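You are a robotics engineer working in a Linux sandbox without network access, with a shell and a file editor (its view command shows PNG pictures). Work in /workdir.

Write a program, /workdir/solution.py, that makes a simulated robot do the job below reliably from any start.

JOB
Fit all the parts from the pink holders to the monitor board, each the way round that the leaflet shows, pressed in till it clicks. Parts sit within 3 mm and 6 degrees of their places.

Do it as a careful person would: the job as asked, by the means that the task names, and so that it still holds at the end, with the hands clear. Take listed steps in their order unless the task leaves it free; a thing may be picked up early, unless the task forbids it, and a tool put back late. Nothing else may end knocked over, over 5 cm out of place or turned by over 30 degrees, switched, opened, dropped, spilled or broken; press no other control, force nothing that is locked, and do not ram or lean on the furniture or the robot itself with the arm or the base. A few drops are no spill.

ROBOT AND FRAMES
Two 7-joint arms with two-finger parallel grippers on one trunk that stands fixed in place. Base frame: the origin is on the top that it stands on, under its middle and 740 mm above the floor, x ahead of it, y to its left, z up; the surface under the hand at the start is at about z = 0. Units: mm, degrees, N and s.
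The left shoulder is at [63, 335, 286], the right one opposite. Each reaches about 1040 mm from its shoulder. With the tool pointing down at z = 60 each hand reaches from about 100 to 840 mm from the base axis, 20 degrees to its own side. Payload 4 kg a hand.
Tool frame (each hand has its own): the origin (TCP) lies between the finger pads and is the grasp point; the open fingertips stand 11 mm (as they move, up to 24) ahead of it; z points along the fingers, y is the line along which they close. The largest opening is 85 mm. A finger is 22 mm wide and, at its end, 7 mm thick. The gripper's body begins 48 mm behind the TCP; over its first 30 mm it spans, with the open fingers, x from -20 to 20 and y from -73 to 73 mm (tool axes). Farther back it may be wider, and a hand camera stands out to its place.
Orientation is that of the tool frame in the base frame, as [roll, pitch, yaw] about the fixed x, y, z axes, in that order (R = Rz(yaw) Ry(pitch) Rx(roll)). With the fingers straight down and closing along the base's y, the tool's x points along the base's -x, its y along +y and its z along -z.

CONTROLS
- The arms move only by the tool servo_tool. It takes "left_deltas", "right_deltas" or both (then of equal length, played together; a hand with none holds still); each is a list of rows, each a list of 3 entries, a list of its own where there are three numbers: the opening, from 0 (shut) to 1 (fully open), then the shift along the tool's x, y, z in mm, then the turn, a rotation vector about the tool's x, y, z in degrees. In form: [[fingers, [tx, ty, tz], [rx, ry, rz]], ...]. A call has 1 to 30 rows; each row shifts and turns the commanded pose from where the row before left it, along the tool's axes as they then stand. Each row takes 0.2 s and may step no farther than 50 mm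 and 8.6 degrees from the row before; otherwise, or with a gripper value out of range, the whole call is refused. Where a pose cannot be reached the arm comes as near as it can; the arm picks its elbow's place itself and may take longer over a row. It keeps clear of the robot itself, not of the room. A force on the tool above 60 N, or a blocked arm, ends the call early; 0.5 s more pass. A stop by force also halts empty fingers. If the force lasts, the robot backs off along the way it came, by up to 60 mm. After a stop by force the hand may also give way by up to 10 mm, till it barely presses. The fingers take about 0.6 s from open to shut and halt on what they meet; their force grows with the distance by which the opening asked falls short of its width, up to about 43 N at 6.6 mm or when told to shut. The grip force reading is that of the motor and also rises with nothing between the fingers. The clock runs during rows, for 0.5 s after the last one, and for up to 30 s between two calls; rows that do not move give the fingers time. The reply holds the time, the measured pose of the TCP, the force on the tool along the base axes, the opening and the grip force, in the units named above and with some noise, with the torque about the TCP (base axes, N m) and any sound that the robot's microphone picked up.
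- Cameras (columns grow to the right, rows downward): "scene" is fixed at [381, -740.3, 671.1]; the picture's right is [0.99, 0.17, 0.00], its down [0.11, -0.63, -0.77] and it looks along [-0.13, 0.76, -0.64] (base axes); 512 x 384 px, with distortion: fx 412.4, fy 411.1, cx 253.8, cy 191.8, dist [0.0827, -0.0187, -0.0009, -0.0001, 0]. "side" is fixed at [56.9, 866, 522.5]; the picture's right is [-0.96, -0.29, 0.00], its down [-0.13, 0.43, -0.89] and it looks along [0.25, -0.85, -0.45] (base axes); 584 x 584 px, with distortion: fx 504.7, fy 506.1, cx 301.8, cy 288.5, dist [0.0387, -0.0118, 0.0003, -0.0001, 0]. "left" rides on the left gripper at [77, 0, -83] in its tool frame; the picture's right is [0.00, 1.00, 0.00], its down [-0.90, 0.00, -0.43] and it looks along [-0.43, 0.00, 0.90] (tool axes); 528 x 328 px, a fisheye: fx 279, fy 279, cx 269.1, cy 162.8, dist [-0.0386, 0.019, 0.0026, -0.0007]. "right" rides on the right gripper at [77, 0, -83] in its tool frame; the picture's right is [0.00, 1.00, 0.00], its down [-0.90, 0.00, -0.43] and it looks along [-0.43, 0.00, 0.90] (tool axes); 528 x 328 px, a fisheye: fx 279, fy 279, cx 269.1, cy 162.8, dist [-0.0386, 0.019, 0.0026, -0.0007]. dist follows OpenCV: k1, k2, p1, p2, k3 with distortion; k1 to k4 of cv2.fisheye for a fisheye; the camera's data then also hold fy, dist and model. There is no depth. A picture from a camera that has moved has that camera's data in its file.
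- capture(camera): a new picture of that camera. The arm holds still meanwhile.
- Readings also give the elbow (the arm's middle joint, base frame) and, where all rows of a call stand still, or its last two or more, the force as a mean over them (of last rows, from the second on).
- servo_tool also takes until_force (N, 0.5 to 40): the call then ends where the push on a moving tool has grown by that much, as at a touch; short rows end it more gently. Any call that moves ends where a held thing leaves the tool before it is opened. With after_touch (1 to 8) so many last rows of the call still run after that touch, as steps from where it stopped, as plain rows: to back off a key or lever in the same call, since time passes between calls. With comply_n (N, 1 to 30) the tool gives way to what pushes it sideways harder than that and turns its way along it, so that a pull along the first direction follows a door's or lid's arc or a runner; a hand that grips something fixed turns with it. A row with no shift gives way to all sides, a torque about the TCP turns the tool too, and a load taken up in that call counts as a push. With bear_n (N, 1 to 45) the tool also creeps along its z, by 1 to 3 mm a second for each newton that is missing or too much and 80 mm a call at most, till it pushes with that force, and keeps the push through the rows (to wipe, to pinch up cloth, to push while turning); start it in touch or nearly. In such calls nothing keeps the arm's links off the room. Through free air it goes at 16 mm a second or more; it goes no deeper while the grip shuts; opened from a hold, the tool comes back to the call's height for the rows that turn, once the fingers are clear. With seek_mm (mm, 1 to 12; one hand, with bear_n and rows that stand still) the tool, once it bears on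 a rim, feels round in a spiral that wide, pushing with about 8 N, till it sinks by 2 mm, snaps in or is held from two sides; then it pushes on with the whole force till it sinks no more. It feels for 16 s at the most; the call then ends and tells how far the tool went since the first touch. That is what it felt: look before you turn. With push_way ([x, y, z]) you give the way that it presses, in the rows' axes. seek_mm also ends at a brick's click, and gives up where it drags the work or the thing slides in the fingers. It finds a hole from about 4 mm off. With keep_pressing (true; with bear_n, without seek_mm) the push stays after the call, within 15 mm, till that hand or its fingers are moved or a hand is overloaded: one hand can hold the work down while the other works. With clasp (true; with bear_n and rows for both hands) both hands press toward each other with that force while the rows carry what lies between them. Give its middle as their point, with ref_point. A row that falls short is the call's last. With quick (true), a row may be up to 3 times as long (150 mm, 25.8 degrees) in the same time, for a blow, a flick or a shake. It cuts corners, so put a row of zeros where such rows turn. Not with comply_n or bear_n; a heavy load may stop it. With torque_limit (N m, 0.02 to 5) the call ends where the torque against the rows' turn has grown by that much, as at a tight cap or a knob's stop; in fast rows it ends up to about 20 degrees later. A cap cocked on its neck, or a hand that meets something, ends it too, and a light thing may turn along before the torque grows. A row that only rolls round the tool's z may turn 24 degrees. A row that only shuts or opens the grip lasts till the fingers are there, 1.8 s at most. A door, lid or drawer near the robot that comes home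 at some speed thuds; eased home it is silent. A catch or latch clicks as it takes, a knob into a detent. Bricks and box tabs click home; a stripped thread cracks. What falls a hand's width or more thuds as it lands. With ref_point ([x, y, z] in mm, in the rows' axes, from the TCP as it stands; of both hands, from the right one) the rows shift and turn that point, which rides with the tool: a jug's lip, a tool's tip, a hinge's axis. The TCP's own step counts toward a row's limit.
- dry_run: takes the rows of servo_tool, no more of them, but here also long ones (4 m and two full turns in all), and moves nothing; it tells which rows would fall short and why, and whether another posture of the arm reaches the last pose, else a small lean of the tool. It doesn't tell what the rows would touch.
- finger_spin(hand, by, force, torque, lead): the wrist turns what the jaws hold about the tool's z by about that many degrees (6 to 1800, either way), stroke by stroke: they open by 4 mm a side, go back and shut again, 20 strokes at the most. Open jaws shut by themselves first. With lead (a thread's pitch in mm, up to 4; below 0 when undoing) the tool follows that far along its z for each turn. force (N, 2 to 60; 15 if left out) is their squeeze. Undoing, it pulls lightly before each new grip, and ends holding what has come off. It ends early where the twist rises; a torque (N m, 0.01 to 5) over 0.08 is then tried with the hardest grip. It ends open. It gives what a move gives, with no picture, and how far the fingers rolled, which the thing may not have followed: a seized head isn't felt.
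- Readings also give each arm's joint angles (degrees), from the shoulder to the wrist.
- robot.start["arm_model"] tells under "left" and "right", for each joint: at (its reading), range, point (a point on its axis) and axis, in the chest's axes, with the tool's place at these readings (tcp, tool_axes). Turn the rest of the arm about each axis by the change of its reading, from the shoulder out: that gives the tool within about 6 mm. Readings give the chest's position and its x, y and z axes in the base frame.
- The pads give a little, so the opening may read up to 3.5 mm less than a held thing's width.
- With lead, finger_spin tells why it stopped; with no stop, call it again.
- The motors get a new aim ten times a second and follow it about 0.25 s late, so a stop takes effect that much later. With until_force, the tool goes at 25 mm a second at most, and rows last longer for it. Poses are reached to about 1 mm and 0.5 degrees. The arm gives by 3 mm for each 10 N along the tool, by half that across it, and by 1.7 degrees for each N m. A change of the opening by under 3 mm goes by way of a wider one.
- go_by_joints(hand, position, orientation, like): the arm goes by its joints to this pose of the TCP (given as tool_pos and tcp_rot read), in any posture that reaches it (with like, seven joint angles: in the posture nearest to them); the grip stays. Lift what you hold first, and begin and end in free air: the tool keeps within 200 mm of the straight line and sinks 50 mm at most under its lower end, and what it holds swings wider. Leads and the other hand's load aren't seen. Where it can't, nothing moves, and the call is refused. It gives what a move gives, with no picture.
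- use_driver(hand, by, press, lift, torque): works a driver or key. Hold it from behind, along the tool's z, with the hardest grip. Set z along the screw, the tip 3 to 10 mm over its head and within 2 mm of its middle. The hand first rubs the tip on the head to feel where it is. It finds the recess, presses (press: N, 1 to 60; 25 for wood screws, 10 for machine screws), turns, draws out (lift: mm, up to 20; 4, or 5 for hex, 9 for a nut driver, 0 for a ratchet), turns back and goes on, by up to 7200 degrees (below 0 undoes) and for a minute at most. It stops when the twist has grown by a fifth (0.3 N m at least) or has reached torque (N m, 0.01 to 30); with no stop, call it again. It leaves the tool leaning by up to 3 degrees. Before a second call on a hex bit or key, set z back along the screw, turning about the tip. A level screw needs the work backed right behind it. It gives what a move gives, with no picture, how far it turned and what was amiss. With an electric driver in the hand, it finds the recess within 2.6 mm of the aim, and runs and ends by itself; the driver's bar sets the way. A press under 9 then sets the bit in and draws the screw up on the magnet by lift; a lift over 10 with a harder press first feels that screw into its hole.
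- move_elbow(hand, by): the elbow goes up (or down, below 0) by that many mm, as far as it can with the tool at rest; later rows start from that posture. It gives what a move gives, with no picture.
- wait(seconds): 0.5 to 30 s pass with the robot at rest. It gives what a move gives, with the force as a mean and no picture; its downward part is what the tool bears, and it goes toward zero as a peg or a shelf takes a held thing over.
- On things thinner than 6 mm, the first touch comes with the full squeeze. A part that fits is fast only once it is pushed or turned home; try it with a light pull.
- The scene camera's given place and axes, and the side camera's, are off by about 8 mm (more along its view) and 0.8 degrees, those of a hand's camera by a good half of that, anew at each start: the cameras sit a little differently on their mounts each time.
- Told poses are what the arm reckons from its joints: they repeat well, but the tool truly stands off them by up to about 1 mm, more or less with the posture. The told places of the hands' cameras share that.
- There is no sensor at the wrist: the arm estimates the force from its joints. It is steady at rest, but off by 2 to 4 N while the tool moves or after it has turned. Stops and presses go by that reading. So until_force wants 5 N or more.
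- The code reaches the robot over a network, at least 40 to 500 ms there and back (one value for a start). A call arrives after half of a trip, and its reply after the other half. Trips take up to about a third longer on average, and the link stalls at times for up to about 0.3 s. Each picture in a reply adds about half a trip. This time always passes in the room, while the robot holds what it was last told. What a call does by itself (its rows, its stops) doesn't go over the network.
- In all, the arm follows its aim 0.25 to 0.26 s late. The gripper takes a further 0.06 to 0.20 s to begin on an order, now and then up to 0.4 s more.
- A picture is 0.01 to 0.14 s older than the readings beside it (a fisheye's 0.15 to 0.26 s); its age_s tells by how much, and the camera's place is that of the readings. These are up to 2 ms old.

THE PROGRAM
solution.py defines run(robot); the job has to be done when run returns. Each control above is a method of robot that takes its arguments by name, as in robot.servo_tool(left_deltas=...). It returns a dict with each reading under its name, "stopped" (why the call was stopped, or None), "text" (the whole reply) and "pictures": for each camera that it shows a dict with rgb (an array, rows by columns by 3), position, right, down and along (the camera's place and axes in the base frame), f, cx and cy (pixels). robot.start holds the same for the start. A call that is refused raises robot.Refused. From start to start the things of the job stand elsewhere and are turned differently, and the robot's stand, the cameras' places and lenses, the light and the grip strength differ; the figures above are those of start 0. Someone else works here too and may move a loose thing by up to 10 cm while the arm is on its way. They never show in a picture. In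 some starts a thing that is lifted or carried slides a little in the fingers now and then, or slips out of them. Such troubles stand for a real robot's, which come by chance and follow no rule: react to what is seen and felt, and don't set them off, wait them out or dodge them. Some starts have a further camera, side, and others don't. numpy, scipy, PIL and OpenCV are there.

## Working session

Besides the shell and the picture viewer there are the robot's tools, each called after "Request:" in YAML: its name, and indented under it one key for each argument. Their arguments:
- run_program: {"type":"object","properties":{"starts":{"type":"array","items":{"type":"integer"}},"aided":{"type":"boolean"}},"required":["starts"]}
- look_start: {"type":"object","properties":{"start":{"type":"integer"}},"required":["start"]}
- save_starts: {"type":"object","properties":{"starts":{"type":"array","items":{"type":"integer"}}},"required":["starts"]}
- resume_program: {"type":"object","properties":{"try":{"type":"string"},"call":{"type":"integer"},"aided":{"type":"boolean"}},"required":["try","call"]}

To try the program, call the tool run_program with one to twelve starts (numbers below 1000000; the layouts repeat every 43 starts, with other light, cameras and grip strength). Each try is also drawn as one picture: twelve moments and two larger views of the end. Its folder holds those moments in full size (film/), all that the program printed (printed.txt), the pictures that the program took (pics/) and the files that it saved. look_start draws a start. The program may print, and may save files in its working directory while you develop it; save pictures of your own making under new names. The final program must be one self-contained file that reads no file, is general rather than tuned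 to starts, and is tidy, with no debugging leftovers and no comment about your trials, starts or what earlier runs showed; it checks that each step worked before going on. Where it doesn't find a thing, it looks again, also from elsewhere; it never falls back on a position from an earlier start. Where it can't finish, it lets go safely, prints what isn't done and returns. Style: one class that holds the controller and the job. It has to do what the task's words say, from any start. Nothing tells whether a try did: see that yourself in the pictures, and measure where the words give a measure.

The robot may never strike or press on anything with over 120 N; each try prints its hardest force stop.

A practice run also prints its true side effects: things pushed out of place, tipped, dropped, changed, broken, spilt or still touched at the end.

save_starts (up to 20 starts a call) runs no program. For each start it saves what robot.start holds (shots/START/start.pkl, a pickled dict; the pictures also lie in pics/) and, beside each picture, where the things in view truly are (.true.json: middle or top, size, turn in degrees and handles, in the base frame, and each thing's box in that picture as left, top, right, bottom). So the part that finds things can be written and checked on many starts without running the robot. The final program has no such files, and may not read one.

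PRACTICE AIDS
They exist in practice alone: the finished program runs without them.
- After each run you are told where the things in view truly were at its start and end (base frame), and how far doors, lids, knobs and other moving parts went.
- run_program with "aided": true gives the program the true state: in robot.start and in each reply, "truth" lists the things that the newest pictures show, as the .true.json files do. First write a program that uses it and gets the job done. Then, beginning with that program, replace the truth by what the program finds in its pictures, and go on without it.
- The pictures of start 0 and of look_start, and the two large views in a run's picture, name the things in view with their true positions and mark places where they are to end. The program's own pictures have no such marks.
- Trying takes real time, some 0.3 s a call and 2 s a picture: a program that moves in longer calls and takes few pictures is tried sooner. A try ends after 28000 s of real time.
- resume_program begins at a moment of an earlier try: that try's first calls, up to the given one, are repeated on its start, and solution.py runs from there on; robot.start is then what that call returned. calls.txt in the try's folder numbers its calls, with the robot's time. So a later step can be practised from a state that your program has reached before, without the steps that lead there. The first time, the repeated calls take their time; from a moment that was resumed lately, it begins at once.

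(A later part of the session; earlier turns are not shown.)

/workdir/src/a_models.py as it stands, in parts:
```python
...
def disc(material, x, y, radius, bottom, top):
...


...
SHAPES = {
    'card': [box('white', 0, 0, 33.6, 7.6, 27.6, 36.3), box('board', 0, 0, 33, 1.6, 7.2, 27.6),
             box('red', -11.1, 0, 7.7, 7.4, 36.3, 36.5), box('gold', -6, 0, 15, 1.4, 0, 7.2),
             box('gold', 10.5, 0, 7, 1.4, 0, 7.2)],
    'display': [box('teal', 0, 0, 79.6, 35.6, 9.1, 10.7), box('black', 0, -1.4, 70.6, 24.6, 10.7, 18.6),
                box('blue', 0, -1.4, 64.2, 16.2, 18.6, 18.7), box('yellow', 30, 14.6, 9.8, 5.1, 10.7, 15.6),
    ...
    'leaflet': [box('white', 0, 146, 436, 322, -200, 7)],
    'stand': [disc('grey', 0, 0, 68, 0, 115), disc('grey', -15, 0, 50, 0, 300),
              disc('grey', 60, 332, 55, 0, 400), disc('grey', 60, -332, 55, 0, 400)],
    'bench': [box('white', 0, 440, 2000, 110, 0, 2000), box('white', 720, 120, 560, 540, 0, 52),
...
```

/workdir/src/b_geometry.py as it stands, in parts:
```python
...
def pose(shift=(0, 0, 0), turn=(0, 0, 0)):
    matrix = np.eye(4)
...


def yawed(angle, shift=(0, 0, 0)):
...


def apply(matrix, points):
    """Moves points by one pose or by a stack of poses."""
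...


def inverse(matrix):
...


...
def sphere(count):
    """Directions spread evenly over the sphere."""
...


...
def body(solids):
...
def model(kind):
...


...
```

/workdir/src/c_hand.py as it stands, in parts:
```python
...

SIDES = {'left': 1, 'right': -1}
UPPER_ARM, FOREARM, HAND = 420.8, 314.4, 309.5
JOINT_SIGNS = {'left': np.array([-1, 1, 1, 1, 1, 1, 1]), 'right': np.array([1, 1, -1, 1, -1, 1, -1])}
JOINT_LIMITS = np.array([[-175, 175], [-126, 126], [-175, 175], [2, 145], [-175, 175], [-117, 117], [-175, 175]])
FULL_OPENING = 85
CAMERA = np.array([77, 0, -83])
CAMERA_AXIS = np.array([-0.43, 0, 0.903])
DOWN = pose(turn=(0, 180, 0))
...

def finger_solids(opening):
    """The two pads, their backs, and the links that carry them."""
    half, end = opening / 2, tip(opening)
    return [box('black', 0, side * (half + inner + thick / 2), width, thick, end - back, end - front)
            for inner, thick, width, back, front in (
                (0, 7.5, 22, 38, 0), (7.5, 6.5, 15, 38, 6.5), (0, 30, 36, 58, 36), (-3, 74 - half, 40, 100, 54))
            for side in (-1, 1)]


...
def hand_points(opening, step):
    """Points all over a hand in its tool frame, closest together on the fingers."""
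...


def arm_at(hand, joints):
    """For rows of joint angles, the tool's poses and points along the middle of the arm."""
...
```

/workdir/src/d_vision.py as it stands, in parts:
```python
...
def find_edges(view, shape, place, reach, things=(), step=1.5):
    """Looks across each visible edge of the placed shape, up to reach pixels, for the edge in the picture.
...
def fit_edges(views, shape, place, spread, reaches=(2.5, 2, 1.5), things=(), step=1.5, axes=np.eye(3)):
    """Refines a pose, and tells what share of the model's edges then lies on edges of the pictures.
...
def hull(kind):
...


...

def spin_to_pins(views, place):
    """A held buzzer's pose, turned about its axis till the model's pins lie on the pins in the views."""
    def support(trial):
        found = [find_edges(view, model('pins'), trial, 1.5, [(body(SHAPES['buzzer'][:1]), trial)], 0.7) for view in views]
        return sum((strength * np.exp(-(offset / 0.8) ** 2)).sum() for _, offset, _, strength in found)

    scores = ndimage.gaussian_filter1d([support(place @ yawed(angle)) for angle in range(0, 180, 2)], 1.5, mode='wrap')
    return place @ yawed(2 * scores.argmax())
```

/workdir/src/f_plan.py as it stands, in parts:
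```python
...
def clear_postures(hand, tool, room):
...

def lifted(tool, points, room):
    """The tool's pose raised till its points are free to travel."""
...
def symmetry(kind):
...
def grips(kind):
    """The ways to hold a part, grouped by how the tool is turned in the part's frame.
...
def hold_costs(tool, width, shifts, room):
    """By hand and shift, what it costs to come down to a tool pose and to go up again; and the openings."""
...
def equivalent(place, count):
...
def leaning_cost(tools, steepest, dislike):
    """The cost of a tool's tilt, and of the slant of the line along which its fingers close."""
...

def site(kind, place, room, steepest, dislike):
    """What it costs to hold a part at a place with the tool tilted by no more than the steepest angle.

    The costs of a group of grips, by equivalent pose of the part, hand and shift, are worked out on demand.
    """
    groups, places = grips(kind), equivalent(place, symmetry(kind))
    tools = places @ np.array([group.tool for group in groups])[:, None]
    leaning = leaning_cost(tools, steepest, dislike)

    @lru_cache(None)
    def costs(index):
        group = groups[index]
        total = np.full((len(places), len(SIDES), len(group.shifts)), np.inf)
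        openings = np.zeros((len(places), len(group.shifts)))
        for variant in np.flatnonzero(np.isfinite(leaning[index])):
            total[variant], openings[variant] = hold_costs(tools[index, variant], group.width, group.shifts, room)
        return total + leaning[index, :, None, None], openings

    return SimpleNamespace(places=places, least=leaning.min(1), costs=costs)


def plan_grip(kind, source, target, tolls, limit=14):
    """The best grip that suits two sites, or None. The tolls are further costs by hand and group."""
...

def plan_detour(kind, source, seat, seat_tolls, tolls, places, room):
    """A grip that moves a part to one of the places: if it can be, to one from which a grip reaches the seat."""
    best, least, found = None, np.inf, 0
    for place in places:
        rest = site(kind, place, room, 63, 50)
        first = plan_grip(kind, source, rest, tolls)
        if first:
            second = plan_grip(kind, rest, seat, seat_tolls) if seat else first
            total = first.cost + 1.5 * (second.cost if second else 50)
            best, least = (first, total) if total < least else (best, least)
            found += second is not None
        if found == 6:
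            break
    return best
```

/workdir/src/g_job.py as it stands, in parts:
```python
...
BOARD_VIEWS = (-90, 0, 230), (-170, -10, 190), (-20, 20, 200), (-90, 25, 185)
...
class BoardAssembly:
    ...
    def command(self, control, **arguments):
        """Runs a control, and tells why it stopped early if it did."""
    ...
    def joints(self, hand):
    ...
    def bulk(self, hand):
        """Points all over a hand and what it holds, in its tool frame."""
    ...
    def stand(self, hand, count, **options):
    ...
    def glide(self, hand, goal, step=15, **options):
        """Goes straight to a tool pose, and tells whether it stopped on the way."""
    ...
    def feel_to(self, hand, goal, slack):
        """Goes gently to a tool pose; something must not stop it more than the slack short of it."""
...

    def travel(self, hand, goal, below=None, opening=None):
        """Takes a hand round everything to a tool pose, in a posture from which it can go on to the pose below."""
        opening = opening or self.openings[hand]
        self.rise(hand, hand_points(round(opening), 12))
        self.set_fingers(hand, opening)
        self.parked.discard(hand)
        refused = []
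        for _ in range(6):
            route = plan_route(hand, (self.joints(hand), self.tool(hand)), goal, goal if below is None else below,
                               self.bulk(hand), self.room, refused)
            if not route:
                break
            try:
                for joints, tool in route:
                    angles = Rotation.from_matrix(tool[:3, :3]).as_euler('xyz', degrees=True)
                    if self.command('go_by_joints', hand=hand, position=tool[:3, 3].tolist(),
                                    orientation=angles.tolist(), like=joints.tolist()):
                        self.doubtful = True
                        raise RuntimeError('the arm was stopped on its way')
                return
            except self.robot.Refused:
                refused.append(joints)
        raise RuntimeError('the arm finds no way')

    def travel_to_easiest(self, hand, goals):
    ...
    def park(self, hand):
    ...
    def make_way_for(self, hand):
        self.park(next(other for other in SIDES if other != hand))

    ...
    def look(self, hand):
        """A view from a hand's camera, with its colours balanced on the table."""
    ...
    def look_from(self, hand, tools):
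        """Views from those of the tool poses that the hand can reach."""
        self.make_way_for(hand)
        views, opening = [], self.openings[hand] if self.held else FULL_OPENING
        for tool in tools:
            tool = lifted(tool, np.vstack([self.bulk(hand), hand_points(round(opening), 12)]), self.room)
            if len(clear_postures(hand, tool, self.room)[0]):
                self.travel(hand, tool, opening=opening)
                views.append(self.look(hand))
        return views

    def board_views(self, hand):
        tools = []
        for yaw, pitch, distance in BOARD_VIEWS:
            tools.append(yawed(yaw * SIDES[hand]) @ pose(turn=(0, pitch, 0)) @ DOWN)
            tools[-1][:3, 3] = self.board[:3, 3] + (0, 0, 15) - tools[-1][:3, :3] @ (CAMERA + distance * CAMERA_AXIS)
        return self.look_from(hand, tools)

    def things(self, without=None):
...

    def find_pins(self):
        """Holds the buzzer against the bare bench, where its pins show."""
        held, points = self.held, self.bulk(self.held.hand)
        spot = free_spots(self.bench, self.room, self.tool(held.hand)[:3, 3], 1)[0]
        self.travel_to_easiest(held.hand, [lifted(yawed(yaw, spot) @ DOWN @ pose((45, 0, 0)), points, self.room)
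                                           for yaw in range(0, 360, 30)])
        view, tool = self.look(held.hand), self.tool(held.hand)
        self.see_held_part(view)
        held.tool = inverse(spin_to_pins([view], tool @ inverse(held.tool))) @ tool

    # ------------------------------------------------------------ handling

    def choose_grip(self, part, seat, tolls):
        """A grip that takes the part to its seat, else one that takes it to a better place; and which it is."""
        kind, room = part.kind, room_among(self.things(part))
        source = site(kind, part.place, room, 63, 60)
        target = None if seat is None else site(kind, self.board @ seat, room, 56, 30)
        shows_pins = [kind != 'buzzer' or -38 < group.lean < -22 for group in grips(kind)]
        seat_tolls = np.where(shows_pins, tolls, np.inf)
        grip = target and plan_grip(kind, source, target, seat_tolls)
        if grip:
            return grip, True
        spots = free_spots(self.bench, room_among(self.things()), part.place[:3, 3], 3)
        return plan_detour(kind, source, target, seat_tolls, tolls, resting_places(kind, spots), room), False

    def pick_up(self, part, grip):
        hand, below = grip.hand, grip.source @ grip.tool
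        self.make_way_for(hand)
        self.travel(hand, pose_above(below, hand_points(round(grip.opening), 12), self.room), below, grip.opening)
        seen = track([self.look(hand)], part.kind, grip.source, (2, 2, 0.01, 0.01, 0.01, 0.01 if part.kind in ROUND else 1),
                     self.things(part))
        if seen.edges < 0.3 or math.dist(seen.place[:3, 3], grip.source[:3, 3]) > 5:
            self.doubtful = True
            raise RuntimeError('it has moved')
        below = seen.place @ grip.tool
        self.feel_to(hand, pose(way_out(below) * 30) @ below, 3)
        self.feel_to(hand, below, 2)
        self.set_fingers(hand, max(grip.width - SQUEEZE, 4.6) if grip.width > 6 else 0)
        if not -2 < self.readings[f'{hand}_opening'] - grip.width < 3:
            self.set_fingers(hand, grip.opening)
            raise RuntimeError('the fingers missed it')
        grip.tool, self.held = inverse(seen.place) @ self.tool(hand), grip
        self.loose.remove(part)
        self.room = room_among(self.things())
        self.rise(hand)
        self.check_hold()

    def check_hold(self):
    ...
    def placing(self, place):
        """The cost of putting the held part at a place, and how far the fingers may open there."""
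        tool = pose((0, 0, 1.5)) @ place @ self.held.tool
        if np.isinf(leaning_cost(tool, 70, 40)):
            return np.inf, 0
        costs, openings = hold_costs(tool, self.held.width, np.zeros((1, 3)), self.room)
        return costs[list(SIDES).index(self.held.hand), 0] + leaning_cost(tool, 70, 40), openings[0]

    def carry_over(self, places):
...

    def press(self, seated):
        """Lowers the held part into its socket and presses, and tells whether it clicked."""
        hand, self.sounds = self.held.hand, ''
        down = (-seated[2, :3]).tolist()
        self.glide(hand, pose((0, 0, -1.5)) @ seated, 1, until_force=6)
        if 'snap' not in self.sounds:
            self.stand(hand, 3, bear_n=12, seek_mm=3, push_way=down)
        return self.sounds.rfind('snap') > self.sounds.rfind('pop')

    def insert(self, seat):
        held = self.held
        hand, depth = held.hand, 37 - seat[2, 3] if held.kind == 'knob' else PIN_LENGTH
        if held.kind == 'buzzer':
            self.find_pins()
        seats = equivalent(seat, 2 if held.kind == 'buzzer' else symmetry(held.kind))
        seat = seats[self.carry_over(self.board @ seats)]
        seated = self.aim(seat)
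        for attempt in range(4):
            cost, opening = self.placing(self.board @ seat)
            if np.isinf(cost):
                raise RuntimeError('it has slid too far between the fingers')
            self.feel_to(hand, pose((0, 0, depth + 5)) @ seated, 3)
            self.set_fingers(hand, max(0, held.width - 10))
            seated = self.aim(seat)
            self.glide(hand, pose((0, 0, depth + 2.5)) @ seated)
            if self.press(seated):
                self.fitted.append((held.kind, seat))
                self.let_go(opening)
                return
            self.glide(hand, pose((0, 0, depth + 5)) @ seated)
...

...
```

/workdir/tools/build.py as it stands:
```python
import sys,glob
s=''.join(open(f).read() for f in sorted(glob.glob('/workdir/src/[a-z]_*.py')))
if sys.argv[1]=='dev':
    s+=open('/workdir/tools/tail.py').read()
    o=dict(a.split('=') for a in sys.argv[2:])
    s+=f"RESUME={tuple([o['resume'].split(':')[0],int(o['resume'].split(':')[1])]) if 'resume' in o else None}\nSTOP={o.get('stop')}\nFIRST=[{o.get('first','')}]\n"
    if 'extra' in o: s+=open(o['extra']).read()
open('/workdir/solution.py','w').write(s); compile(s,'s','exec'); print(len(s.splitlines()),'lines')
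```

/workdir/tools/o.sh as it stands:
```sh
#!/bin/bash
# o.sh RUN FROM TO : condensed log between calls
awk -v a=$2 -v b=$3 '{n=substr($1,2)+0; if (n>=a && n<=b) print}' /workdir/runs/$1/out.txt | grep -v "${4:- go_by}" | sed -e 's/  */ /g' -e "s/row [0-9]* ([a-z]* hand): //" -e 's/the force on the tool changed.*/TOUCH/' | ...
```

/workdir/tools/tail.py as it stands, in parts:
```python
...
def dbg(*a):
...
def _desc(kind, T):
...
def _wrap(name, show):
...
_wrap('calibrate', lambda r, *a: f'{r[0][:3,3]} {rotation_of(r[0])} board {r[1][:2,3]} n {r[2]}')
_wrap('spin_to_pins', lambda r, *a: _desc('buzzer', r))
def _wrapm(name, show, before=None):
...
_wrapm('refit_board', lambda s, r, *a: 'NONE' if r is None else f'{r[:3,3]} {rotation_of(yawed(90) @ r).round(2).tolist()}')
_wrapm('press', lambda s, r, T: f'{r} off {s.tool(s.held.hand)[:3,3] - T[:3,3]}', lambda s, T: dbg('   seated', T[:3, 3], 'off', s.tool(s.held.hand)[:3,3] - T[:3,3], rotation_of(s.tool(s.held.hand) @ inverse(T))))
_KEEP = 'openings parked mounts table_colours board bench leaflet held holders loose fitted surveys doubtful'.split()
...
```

```bash
cd /workdir && python3 - <<'E'
p='/workdir/src/a_models.py'; s=open(p).read()
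s=s.replace("""disc('grey', -15, 0, 50, 0, 300),
""","""disc('grey', -15, 0, 50, 0, 300), disc('grey', -15, 0, 40, 0, 2000),
""")
open(p,'w').write(s)

p='/workdir/src/f_plan.py'; s=open(p).read()
s=s.replace('''def site(kind, place, room, steepest, dislike):
    """What it costs to hold a part at a place with the tool tilted by no more than the steepest angle.

    The costs of a group of grips, by equivalent pose of the part, hand and shift, are worked out on demand.
    """
    groups, places = grips(kind), equivalent(place, symmetry(kind))
''','''def site(kind, place, room, steepest, dislike, unknown_spin=False):
    """What it costs to hold a part at a place with the tool tilted by no more than the steepest angle.

    The costs of a group of grips, by equivalent pose of the part, hand and shift, are worked out on demand.
    With an unknown spin, the place has to suit the part however its pins turn out to stand.
    """
    groups, places = grips(kind), equivalent(place, symmetry(kind))
''')
s=s.replace('''        return total + leaning[index, :, None, None], openings
''','''        if unknown_spin:
            total = np.minimum(*np.split(total, 2)).max(0)
        return total + leaning[index, :, None, None], openings
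''')
s=s.replace("def plan_detour(kind, source, seat, seat_tolls, tolls, places, room):","def plan_detour(kind, source, seat, tolls, places, room):")
s=s.replace("plan_grip(kind, rest, seat, seat_tolls) if seat","plan_grip(kind, rest, seat, 0 * tolls) if seat")
open(p,'w').write(s)

p='/workdir/src/g_job.py'; s=open(p).read()
def rep(a,b):
    global s
    assert s.count(a)==1,(s.count(a),a); s=s.replace(a,b)
rep('''    def travel(self, hand, goal, below=None, opening=None):''','''    def hop(self, hand, joints, tool, halvings=2):
        """Turns all joints evenly to a posture; where the robot declines, in two halves."""
        angles = Rotation.from_matrix(tool[:3, :3]).as_euler('xyz', degrees=True)
        try:
            if self.command('go_by_joints', hand=hand, position=tool[:3, 3].tolist(), orientation=angles.tolist(),
                            like=joints.tolist()):
                self.doubtful = True
                raise RuntimeError('the arm was stopped on its way')
        except self.robot.Refused:
            if not halvings:
                raise
            middle = (self.joints(hand) + joints) / 2
            self.hop(hand, middle, arm_at(hand, middle)[0][0], halvings - 1)
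            self.hop(hand, joints, tool, halvings - 1)

    def travel(self, hand, goal, below=None, opening=None):''')
rep('''                    angles = Rotation.from_matrix(tool[:3, :3]).as_euler('xyz', degrees=True)
                    if self.command('go_by_joints', hand=hand, position=tool[:3, 3].tolist(),
                                    orientation=angles.tolist(), like=joints.tolist()):
                        self.doubtful = True
                        raise RuntimeError('the arm was stopped on its way')
''','''                    self.hop(hand, joints, tool)
''')
rep('''        self.park(next(other for other in SIDES if other != hand))''','''        self.park(OTHER[hand])''')
rep('''        """Views from those of the tool poses that the hand can reach."""
        self.make_way_for(hand)
        views, opening = [], self.openings[hand] if self.held else FULL_OPENING
        for tool in tools:
            tool = lifted(tool, np.vstack([self.bulk(hand), hand_points(round(opening), 12)]), self.room)
            if len(clear_postures(hand, tool, self.room)[0]):
                self.travel(hand, tool, opening=opening)
                views.append(self.look(hand))
        return views

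    def board_views(self, hand):
        tools = []
        for yaw, pitch, distance in BOARD_VIEWS:
            tools.append(yawed(yaw * SIDES[hand]) @ pose(turn=(0, pitch, 0)) @ DOWN)
            tools[-1][:3, 3] = self.board[:3, 3] + (0, 0, 15) - tools[-1][:3, :3] @ (CAMERA + distance * CAMERA_AXIS)
        return self.look_from(hand, tools)
''','''        """Views from those of the tool poses that the hand can reach."""
        self.make_way_for(hand)
        views, opening = [], self.openings[hand] if self.held else FULL_OPENING
        for tool in tools:
            tool = lifted(tool, np.vstack([self.bulk(hand), hand_points(round(opening), 12)]), self.room)
            if len(clear_postures(hand, tool, self.room)[0]):
                self.travel(hand, tool, opening=opening)
                views.append(self.look(hand))
        return views

    def board_views(self, hand):
        return self.look_from(hand, [facing(self.board[:3, 3] + (0, 0, 15), yaw * SIDES[hand], pitch, distance)
                                     for yaw, pitch, distance in BOARD_VIEWS])
''')
a=s.index("    def find_pins(self):"); b=s.index("    # ------------------------------------------------------------ handling")
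s=s[:a]+'''    def find_pins(self):
        """Turns the buzzer's underside toward the other hand's camera, which tells how its pins stand."""
        held, side, other = self.held, SIDES[self.held.hand], OTHER[self.held.hand]
        place = pose((self.board[0, 3] + 20, 20 * side, 110), (-90 * side, 0, 0))
        self.travel_to_easiest(held.hand, [lifted(spun @ held.tool, self.bulk(held.hand), self.room)
                                           for spun in equivalent(place, 12)])
        self.check_hold()
        place = self.tool(held.hand) @ inverse(held.tool)
        self.travel(other, facing(place[:3, 3], 90 * side, -28, 170))
        view = self.look(other)
        self.park(other)
        held.tool = yawed(-pin_spin(view, place)) @ held.tool

'''+s[b:]
rep('''        target = None if seat is None else site(kind, self.board @ seat, room, 56, 30)
        shows_pins = [kind != 'buzzer' or -38 < group.lean < -22 for group in grips(kind)]
        seat_tolls = np.where(shows_pins, tolls, np.inf)
        grip = target and plan_grip(kind, source, target, seat_tolls)
''','''        target = None if seat is None else site(kind, self.board @ seat, room, 56, 30, kind == 'buzzer')
        grip = target and plan_grip(kind, source, target, tolls)
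''')
rep("plan_detour(kind, source, target, seat_tolls, tolls,","plan_detour(kind, source, target, tolls,")
rep('''        self.feel_to(hand, below, 2)
''','''        self.feel_to(hand, below, 2)
        if np.ptp(apply(seen.place, hull(part.kind))[:, 2]) < 8:
            self.glide(hand, pose((0, 0, -5)) @ below, 0.7, until_force=5)
''')
rep('''        costs, openings = hold_costs(tool, self.held.width, np.zeros((1, 3)), self.room)
        return costs[list(SIDES).index(self.held.hand), 0] + leaning_cost(tool, 70, 40), openings[0]
''','''        leeway = np.linspace(0, 1, 3).repeat([1, 14, 14])[:, None] * np.vstack([(0, 0, 0), sphere(14), sphere(14)])
        costs, openings = hold_costs(tool, self.held.width, 2 * leeway, self.room)
        costs = costs[list(SIDES).index(self.held.hand)] + 3 * np.linalg.norm(leeway, axis=1)
        return costs.min() + leaning_cost(tool, 70, 40), openings[costs.argmin()]
''')
a=s.index("    def press(self, seated):"); b=s.index("    def insert(self, seat):")
s=s[:a]+'''    def press(self, seated, depth):
        """Feels the held part into its socket, presses ever harder, and tells whether it clicked."""
        hand, self.sounds = self.held.hand, ''
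        down = (-seated[2, :3]).tolist()
        self.glide(hand, pose((0, 0, -1.5)) @ seated, 1, until_force=6)
        for force, seeking in ((9, False), (11, True), (14, False), (18, False), (22, False)):
            sunk = depth + seated[2, 3] - self.tool(hand)[2, 3]
            if 'snap' in self.sounds or sunk > depth + 3 or force > 11 and sunk < 1.2:
                break
            if not seeking:
                self.stand(hand, 8, bear_n=force, push_way=down)
            elif sunk < 2.5:
                self.stand(hand, 3, bear_n=force, push_way=down, seek_mm=3)
        return self.sounds.rfind('snap') > self.sounds.rfind('pop')

'''+s[b:]
rep("if self.press(seated):","if self.press(seated, depth):")
open(p,'w').write(s)

p='/workdir/src/c_hand.py'; s=open(p).read()
rep("SIDES = {'left': 1, 'right': -1}\n","SIDES = {'left': 1, 'right': -1}\nOTHER = {'left': 'right', 'right': 'left'}\n")
rep("def finger_solids(opening):",'''def facing(point, yaw, pitch, distance):
    """The tool pose, turned so from pointing down, at which the camera looks straight at a point."""
    turn = yawed(yaw) @ pose(turn=(0, pitch, 0)) @ DOWN
    return pose(point - apply(turn, CAMERA + distance * CAMERA_AXIS)) @ turn


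def finger_solids(opening):''')
open(p,'w').write(s)

p='/workdir/src/d_vision.py'; s=open(p).read()
a=s.index("def spin_to_pins")
s=s[:a]+'''def pin_spin(view, place):
    """How far a buzzer at about this pose is turned about its axis, by where the view shows its pins."""
    place = fit_edges([view], body(SHAPES['buzzer'][:1]), place, (2, 2, 2, 2, 2, 2), (6, 4, 2.5, 1.5))[0]

    def support(trial):
        _, offset, _, strength = find_edges(view, model('pins'), trial, 1.5, [(body(SHAPES['buzzer'][:1]), trial)], 0.7)
        return (strength * np.exp(-(offset / 0.8) ** 2)).sum()

    return 2 * ndimage.gaussian_filter1d([support(place @ yawed(angle)) for angle in range(0, 180, 2)], 1.5, mode='wrap').argmax()
'''
open(p,'w').write(s)

p='/workdir/tools/tail.py'; s=open(p).read()
rep("_wrap('spin_to_pins', lambda r, *a: _desc('buzzer', r))","_wrap('pin_spin', lambda r, *a: f'{r}')")
rep("lambda s, r, T: f'{r} off","lambda s, r, T, *a: f'{r} off")
rep("lambda s, T: dbg('   seated'","lambda s, T, *a: dbg('   seated'")
open(p,'w').write(s)
E
python3 tools/build.py dev resume=017_start30:74 first=6,10,11 stop=3
```

```text
1793 lines
```

Request:
resume_program:
  try: "017_start30"
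  call: 74
  aided: true

```text
start 30: the program ran to its end; ended at 488 s after 140 calls; force stops 0; side effects: none; picture: runs/019_start30/film.png
truly, at the start (base frame, mm): cell sensing card middle [332.0, 314.0, 26.0], turned -88.0 degrees; cell sensing card middle [433.0, -218.0, 26.0], turned 86.0 degrees; cell sensing card middle [371.0, -214.0, 26.0], turned -94.0 degrees; purple controller module middle [465.0, 409.0, 9.0], turned -102.0 degrees; display module middle [286.0, 397.0, 10.0], turned -179.0 degrees; red clock module middle [269.0, -327.0, 8.0], turned 170.0 degrees; round black buzzer middle [181.0, 138.0, 11.0], turned -76.0 degrees; silver knob middle [172.0, -40.0, 9.0], turned -91.0 degrees; blue relay middle [470.0, 36.0, 17.0], turned 131.0 degrees; blue relay middle [196.0, 90.0, 17.0], turned 139.0 degrees; red blade fuse middle [174.0, 323.0, 2.0], turned 99.0 degrees; yellow blade fuse middle [291.0, -236.0, 7.0], turned 101.0 degrees; green terminal plug middle [177.0, 8.0, 12.0], turned -110.0 degrees; orange terminal plug middle [468.0, 145.0, 12.0], turned -3.0 degrees; monitor main board middle [355.0, 55.0, 19.0], turned -90.0 degrees; door lever middle [772.0, 712.0, 281.0], turned to -0.0 degrees (shut 0.0, open 40.0)
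truly, at the end (base frame, mm): cell sensing card middle [332.0, 314.0, 26.0], turned -88.0 degrees; cell sensing card middle [435.0, -225.0, 26.0], turned 86.0 degrees; cell sensing card middle [372.0, -221.0, 26.0], turned -94.0 degrees; purple controller module middle [465.0, 409.0, 9.0], turned -102.0 degrees; display module middle [286.0, 397.0, 10.0], turned -179.0 degrees; red clock module middle [269.0, -327.0, 8.0], turned 170.0 degrees; round black buzzer middle [399.0, 10.0, 29.0], turned 90.0 degrees; silver knob middle [172.0, -40.0, 9.0], turned -91.0 degrees; blue relay middle [470.0, 36.0, 17.0], turned 131.0 degrees; blue relay middle [196.0, 90.0, 17.0], turned 139.0 degrees; red blade fuse middle [355.0, -38.0, 28.0], turned -90.0 degrees; yellow blade fuse middle [313.0, -38.0, 28.0], turned -90.0 degrees; green terminal plug middle [177.0, 8.0, 12.0], turned -110.0 degrees; orange terminal plug middle [468.0, 145.0, 12.0], turned -3.0 degrees; monitor main board middle [355.0, 55.0, 19.0], turned -90.0 degrees; pink parts holder middle [347.0, -179.0, 8.0], turned -94.0 degrees
truly, parts that move: door lever turns from 0 (shut) to 40 (open) degrees: -0 at the start, -0 to -0 on the way, -0 at the end
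```

```bash
cd /workdir && ls runs | tail -3 && tools/o.sh 019_start30 0 999 | sed "s/, 'push_way[^}s]*//" | cut -c1-175
```

```text
017_start30
018_start30
019_start30
[74] ===== 0 buzzer real 1 s
[86] fit_part buzzer q 1.25 e 0.80 [180.3 137.1 10.3] yaw -113.6 tilt 0 | err [-0.7 -0.9 -0.7] yaw -76.0 tilt 0 0.9s
[86] track relay q 1.37 e 0.79 [196. 89.4 16. ] yaw 138.8 tilt 1 | err [-0. -0.6 -1. ] yaw 139.0 tilt 0 moved [ 0.1 0.2 -0.3] [-0.4 0.7 0.1] 0.3s
[86] choose_grip direct True right cost 1.2 w 22 lean 0.0 tilts 0 0 open 37.0 tip [0.9 0. 9. ] to [399.6 8.6 17.6] 0.7s
[87] servo r t 226.2 [69.9, 154.4, 95.7] F [1.4, -0.1, 2.7] op 37.8 0.1 [1.21, 0.01, 2.74] 
[90] track buzzer q 1.22 e 0.70 [180.1 136.8 10.3] yaw 111.4 tilt 0 | err [-0.9 -1.2 -0.7] yaw -76.0 tilt 0 moved [-0.2 0.3 -0. ] [-0. -0. -0.] 0.1s
[91] servo r {'until_force': 7} t 235.6 [180.2, 136.8, 63.8] F [1.0, 0.9, 0.4] op 37.8 0.0 
[92] servo r {'until_force': 7} t 237.8 [179.5, 137.5, 32.8] F [-1.5, -0.1, 1.7] op 37.8 0.1 
[93] servo r t 239.6 [179.4, 137.5, 33.0] F [-1.4, -0.2, 1.6] op 22.7 9.2 [-1.47, -0.16, 1.66] 
[94] servo r t 242.1 [179.5, 137.6, 100.4] F [-0.5, -1.2, -0.3] op 22.7 9.3 [-0.38, -1.12, -0.23] 
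[100] pin_spin 172 0.1s
[106] track buzzer q 1.23 e 0.71 [400.4 7.8 76.7] yaw 90.1 tilt 4 | err [ 0.4 -0.2 -0.3] yaw 90.0 tilt 1 moved [-0.8 -0.8 -0.3] [ 0.9 -3.3 -0. ] 0.1s
[106] refit_board [354.7 54.9 0.4] [-0.18, -0.05, 0.06] 0.1s
[107] servo r {'until_force': 7} t 273.6 [398.3, 9.7, 62.7] F [-0.4, 0.1, 0.8] op 22.7 9.2 
[108] servo r t 275.3 [398.3, 9.7, 62.7] F [-0.3, 0.5, 0.6] op 22.7 22.9 [-0.33, 0.41, 0.57] 
[110] track buzzer q 1.21 e 0.70 [398.5 8.2 39.4] yaw 90.0 tilt 1 | err [-0.5 -0.8 -0.6] yaw 89.0 tilt 4 moved [-0.1 0.3 -0.3] [-0.4 0.3 0. ] 0.1s
[110] refit_board [354.8 54.6 -0.1] [0.15, -0.01, 0.11] 0.1s
[111] servo r t 277.8 [399.3, 10.7, 60.7] F [0.5, 0.3, 0.3] op 22.7 22.9 [0.39, 0.22, 0.39] 
[111] seated [398.7 10. 51.2] off [0.6 0.7 9.5] [ 0. 0.2 -0. ]
[112] servo r {'until_force': 6} t 281.2 [398.5, 10.2, 53.1] F [1.4, 0.9, -3.2] op 22.7 22.9 TOUCH
[113] servo r {'bear_n': 9} t 283.3 [398.7, 10.4, 51.4] F [-1.2, -2.3, 8.7] op 22.7 22.9 [-1.1, -2.1, 7.73] HEARD snap 
[113] press True off [-0. 0.4 0.2] 5.3s
[114] servo r t 285.5 [398.6, 10.4, 51.4] F [0.4, -0.1, -1.8] op 36.8 0.1 [0.67, -0.12, -1.62] 
[115] servo r t 287.4 [398.6, 10.4, 85.5] F [-0.5, 1.9, -1.2] op 36.5 0.1 [-0.26, 1.58, -0.98] 
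[115] ===== 1 red fuse real 74 s
[116] servo r t 289.7 [398.3, 9.8, 90.6] F [-0.7, 2.3, -1.2] op 36.8 0.0 [-0.52, 2.14, -1.02] 
[117] servo r t 291.9 [398.2, 9.8, 90.5] F [-0.6, 2.2, -1.0] op 84.8 0.0 [-0.61, 2.33, -1.03] 
[126] fit_part red fuse q 1.28 e 0.73 [172.8 322.1 2. ] yaw 99.7 tilt 90 | err [-1.2 -0.9 -0. ] yaw 99.0 tilt 88 0.4s
[126] choose_grip direct True left cost 6.2 w 18 lean -30.0 tilts 60 30 open 33.0 tip [-0. -8.3 9.6] to [354.9 -38.4 17.6] 0.7s
[129] servo l t 313.0 [179.5, 600.1, 320.0] F [0.5, 0.3, -0.4] op 32.3 0.0 [0.68, -0.39, -0.73] 
[132] track red fuse q 1.44 e 0.79 [173.7 322.4 2. ] yaw -80.2 tilt 90 | err [-0.3 -0.6 0. ] yaw 99.0 tilt 88 moved [-0.1 -0. 1. ] [-0. -0. -0.] 0.0s
[133] servo l {'until_force': 7} t 320.1 [195.0, 325.5, 52.1] F [0.1, 0.9, 1.1] op 32.3 0.1 
[134] servo l {'until_force': 7} t 322.1 [195.0, 326.3, 22.3] F [-1.6, -0.8, 0.4] op 32.3 0.0 
[135] servo l {'until_force': 5} t 323.9 [195.1, 326.4, 21.0] F [0.7, -0.4, 1.0] op 32.6 0.0 TOUCH
[136] servo l t 325.8 [194.6, 326.3, 21.4] F [0.0, -0.5, -0.4] op 19.2 11.7 [0.35, -0.57, 0.03] 
[137] servo l t 328.3 [195.1, 326.4, 88.5] F [1.5, 0.6, -0.9] op 19.2 11.7 [1.27, 0.45, -0.64] 
[142] track red fuse q 0.80 e 0.70 [355.4 -39. 75.7] yaw 90.4 tilt 5 | err [ 0.4 0. -0.3] yaw -90.0 tilt 2 moved [-0.5 -0.5 -0.5] [ 5.2 0.2 -0. ] 0.1s
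[142] refit_board [355.8 54.6 0.3] [0.47, -0.07, -0.06] 0.1s
[143] servo l {'until_force': 7} t 340.8 [372.2, -38.1, 63.2] F [0.5, -1.3, 0.9] op 19.2 11.6 
[144] servo l t 342.5 [372.2, -38.2, 63.2] F [0.4, -1.3, 0.8] op 19.2 24.4 [0.43, -1.28, 0.9] 
[146] track red fuse q 0.61 e 0.50 [355.5 -37.9 39.8] yaw 89.5 tilt 0 | err [ 0.5 0.1 -0.2] yaw -91.0 tilt 3 moved [ 0.2 -0.2 -0.1] [ 0.1 -0.1 -0. ] 0.1s
[146] refit_board [356.1 55.1 0.3] [0.46, -0.23, 0.13] 0.1s
[147] servo l t 345.0 [373.0, -38.0, 60.6] F [0.7, -1.6, 0.7] op 19.2 23.9 [0.59, -1.36, 0.48] 
[147] seated [372.8 -37.9 51.3] off [ 0.2 -0.1 9.3] [-0.3 -0.3 0.1]
[148] servo l {'until_force': 6} t 347.3 [372.8, -38.3, 56.3] F [-0.1, 1.0, 1.1] op 19.2 23.3 TOUCH
[149] servo l {'bear_n': 9} t 349.4 [372.6, -38.1, 55.0] F [-1.1, 1.9, 8.4] op 19.2 23.5 [-0.92, 1.56, 7.73] 
[150] servo l {'bear_n': 14} t 351.6 [373.0, -38.4, 50.9] F [-3.1, 3.1, 13.8] op 19.2 23.8 [-2.49, 2.73, 11.65] HEARD snap 
[150] press True off [ 0.2 -0.5 -0.4] 7.8s
[151] servo l t 353.8 [373.0, -38.3, 50.9] F [-0.7, 0.3, 0.0] op 33.3 0.0 [-0.85, 0.25, 0.16] 
[152] servo l t 355.9 [372.4, -38.3, 85.2] F [-0.6, 1.0, -0.1] op 33.3 0.0 [-0.72, 1.17, 0.06] 
[152] ===== 2 yellow fuse real 127 s
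[153] servo l t 358.4 [372.9, -37.8, 93.2] F [-0.3, 2.2, -0.6] op 33.3 0.1 [-0.56, 2.3, -0.23] 
[154] servo l t 360.6 [372.8, -37.8, 93.0] F [-0.3, 2.0, -0.2] op 85.1 0.0 [-0.42, 1.98, -0.15] 
[163] fit_part yellow fuse q 1.37 e 0.73 [ 291.4 -235.9 7. ] yaw -79.3 tilt 90 | err [ 0.4 0.1 -0. ] yaw 101.0 tilt 88 0.7s
[163] track clock q 1.04 e 0.77 [ 269.8 -326.9 8. ] yaw 169.8 tilt 30 | err [0.8 0.1 0. ] yaw 170.0 tilt 29 moved [-0.3 -0.4 -0.5] [-0.7 -0.5 0. ] 0.6s
[163] choose_grip direct False left cost 2.7 w 18 lean 90.0 tilts 0 0 open 33.0 tip [-0. -1. 11.5] to [ 175.5 -302.5 2. ] 3.6s
[164] servo l t 377.2 [291.0, -256.8, 92.9] F [-0.6, 1.7, 1.8] op 32.6 0.0 [-0.45, 1.83, 1.74] 
[167] track yellow fuse q 1.39 e 0.75 [ 291.4 -235.5 7. ] yaw 100.9 tilt 90 | err [ 0.4 0.5 -0. ] yaw 101.0 tilt 88 moved [ 0.3 -0. 0. ] [-0. 0.2 -0. ] 0.1s
[168] servo l {'until_force': 7} t 386.6 [293.3, -235.2, 60.0] F [0.1, -1.7, 0.5] op 32.6 0.0 
[169] servo l {'until_force': 7} t 388.6 [293.6, -235.4, 30.6] F [-0.5, 2.3, -0.5] op 32.6 0.0 
[170] servo l {'until_force': 5} t 391.0 [293.4, -235.5, 27.9] F [0.7, -0.4, 2.6] op 32.6 0.8 
[171] servo l t 392.9 [293.7, -236.4, 28.8] F [1.1, -1.7, 4.2] op 19.2 11.7 [1.05, -1.06, 4.37] 
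[172] servo l t 395.6 [293.6, -235.4, 88.4] F [1.3, -1.0, -0.6] op 19.2 11.5 [1.25, -0.83, -0.48] 
[173] servo l t 396.7 [293.5, -236.3, 91.4] F [1.2, -0.7, -0.5] op 19.2 11.8 [1.21, -0.68, -0.74] 
[175] servo l {'until_force': 7} t 401.3 [187.7, -304.2, 31.6] F [0.2, 0.5, 1.1] op 19.2 12.4 
[176] servo l {'until_force': 5} t 403.8 [186.6, -304.1, 23.9] F [0.8, -0.3, 1.5] op 19.2 11.7 
[177] servo l t 405.6 [186.0, -303.3, 22.7] F [-0.8, -1.0, -0.1] op 32.6 0.1 [-0.29, -1.15, 0.49] 
[178] servo l t 408.3 [186.4, -302.9, 90.8] F [0.2, -0.8, -1.7] op 32.6 0.1 [0.31, -0.76, -1.82] 
[178] ===== 2 yellow fuse real 167 s
[179] servo l t 411.5 [186.4, -302.8, 90.4] F [0.5, -0.4, -1.6] op 85.1 0.1 [0.34, -0.64, -1.51] 
[189] fit_part yellow fuse q 1.36 e 0.77 [ 182.6 -303.7 2. ] yaw 88.5 tilt 90 | err [ 0.6 0.3 -0. ] yaw 88.0 tilt 88 0.3s
[189] spot_part yellow fuse q 1.36 e 0.77 [ 182.6 -303.7 2. ] yaw 88.5 tilt 90 | err [ 0.6 0.3 -0. ] yaw 88.0 tilt 88 0.6s
[189] choose_grip direct True right cost 6.7 w 18 lean -37.5 tilts 53 38 open 33.0 tip [-0. -7.5 8.5] to [314.4 -38. 17.6] 0.7s
[192] servo r t 437.8 [180.0, -600.3, 319.9] F [0.1, 0.0, -0.5] op 33.3 0.1 [0.11, -0.31, -0.58] 
[195] track yellow fuse q 0.76 e 0.51 [ 181.2 -304.5 2. ] yaw -91.5 tilt 90 | err [-0.8 -0.5 -0. ] yaw 88.0 tilt 88 moved [ 0.7 0. -1.4] [-0. -0. -0.] 0.0s
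[196] servo r {'until_force': 7} t 449.3 [200.5, -304.0, 54.4] F [0.0, -0.3, 0.5] op 33.3 0.1 
[197] servo r {'until_force': 7} t 451.5 [199.5, -304.9, 24.5] F [0.5, 1.1, -1.2] op 33.3 0.1 
[198] servo r {'until_force': 5} t 453.4 [199.1, -305.5, 23.1] F [0.1, 0.2, 0.9] op 33.3 0.3 TOUCH
[199] servo r t 455.3 [198.9, -305.4, 23.6] F [-0.3, -0.2, 3.1] op 19.2 11.7 [-0.3, 0.09, 2.39] 
[200] servo r t 457.9 [198.9, -304.9, 89.8] F [-1.6, -0.7, 1.4] op 19.2 11.6 [-1.84, -0.83, 1.6] 
[204] track yellow fuse q 0.58 e 0.59 [314.4 -38.8 76.5] yaw 90.2 tilt 4 | err [-0.6 -0.8 -0.5] yaw -90.0 tilt 2 moved [-0.5 0.1 0.3] [ 3.6 -0.2 -0.1] 0.1s
[204] refit_board [354.9 54.4 0.4] [0.27, 0.17, 0.04] 0.1s
[205] servo r {'until_force': 7} t 472.4 [333.4, -37.6, 57.8] F [0.0, 0.3, -0.6] op 19.2 11.6 
[206] servo r t 474.1 [333.4, -37.4, 57.9] F [-0.5, -0.5, -0.1] op 19.2 23.4 [-0.33, -0.39, -0.33] 
[208] track yellow fuse q 0.59 e 0.60 [312.8 -38.8 39.3] yaw 89.8 tilt 3 | err [-0.2 -0.8 -0.7] yaw -90.0 tilt 2 moved [-0.2 -0. 0.2] [ 3.3 -0. -0.2] 0.1s
[208] refit_board [354.8 54.3 0.3] [0.18, 0.06, 0.08] 0.1s
[209] servo r t 476.9 [332.4, -37.5, 56.7] F [0.9, -0.2, 0.1] op 19.2 23.7 [0.94, -0.22, 0.05] 
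[209] seated [332.3 -37.4 46.9] off [ 0.1 -0.1 9.8] [-0.2 -0.1 -0.4]
[210] servo r {'until_force': 6} t 479.2 [332.3, -37.2, 52.5] F [-0.2, -0.3, 0.2] op 19.2 23.7 TOUCH
[211] servo r {'bear_n': 9} t 481.4 [332.3, -37.1, 51.0] F [-1.2, -1.9, 9.1] op 19.2 24.0 [-0.96, -1.64, 8.02] 
[212] servo r {'bear_n': 14} t 483.5 [332.3, -37.3, 47.1] F [-1.2, -1.2, 13.0] op 19.2 23.7 [-1.29, -1.48, 11.94] HEARD snap 
[212] press True off [-0. 0.1 0.2] 8.4s
[213] servo r t 485.7 [332.3, -37.3, 47.1] F [-0.5, 0.5, 1.3] op 33.3 0.1 [-0.51, 0.41, 1.48] 
[214] servo r t 487.8 [332.4, -37.6, 87.9] F [0.7, -0.4, -0.5] op 33.3 0.0 [0.8, -0.23, -0.67] 
[214] real 223 s {'go_by_joints': [37, 77.3], 'wait': [23, 14.4], 'capture': [23, 20.1], 'servo_tool': [56, 88.9]}
```

```bash
cd /workdir && wc -l src/*.py && ls runs | tail -8
```

```text
  128 src/a_models.py
  142 src/b_geometry.py
   90 src/c_hand.py
  343 src/d_vision.py
  194 src/e_survey.py
  305 src/f_plan.py
  500 src/g_job.py
 1702 total
014_start29
014_start5
015_start30
016_start30
017_start0
017_start30
018_start30
019_start30
```

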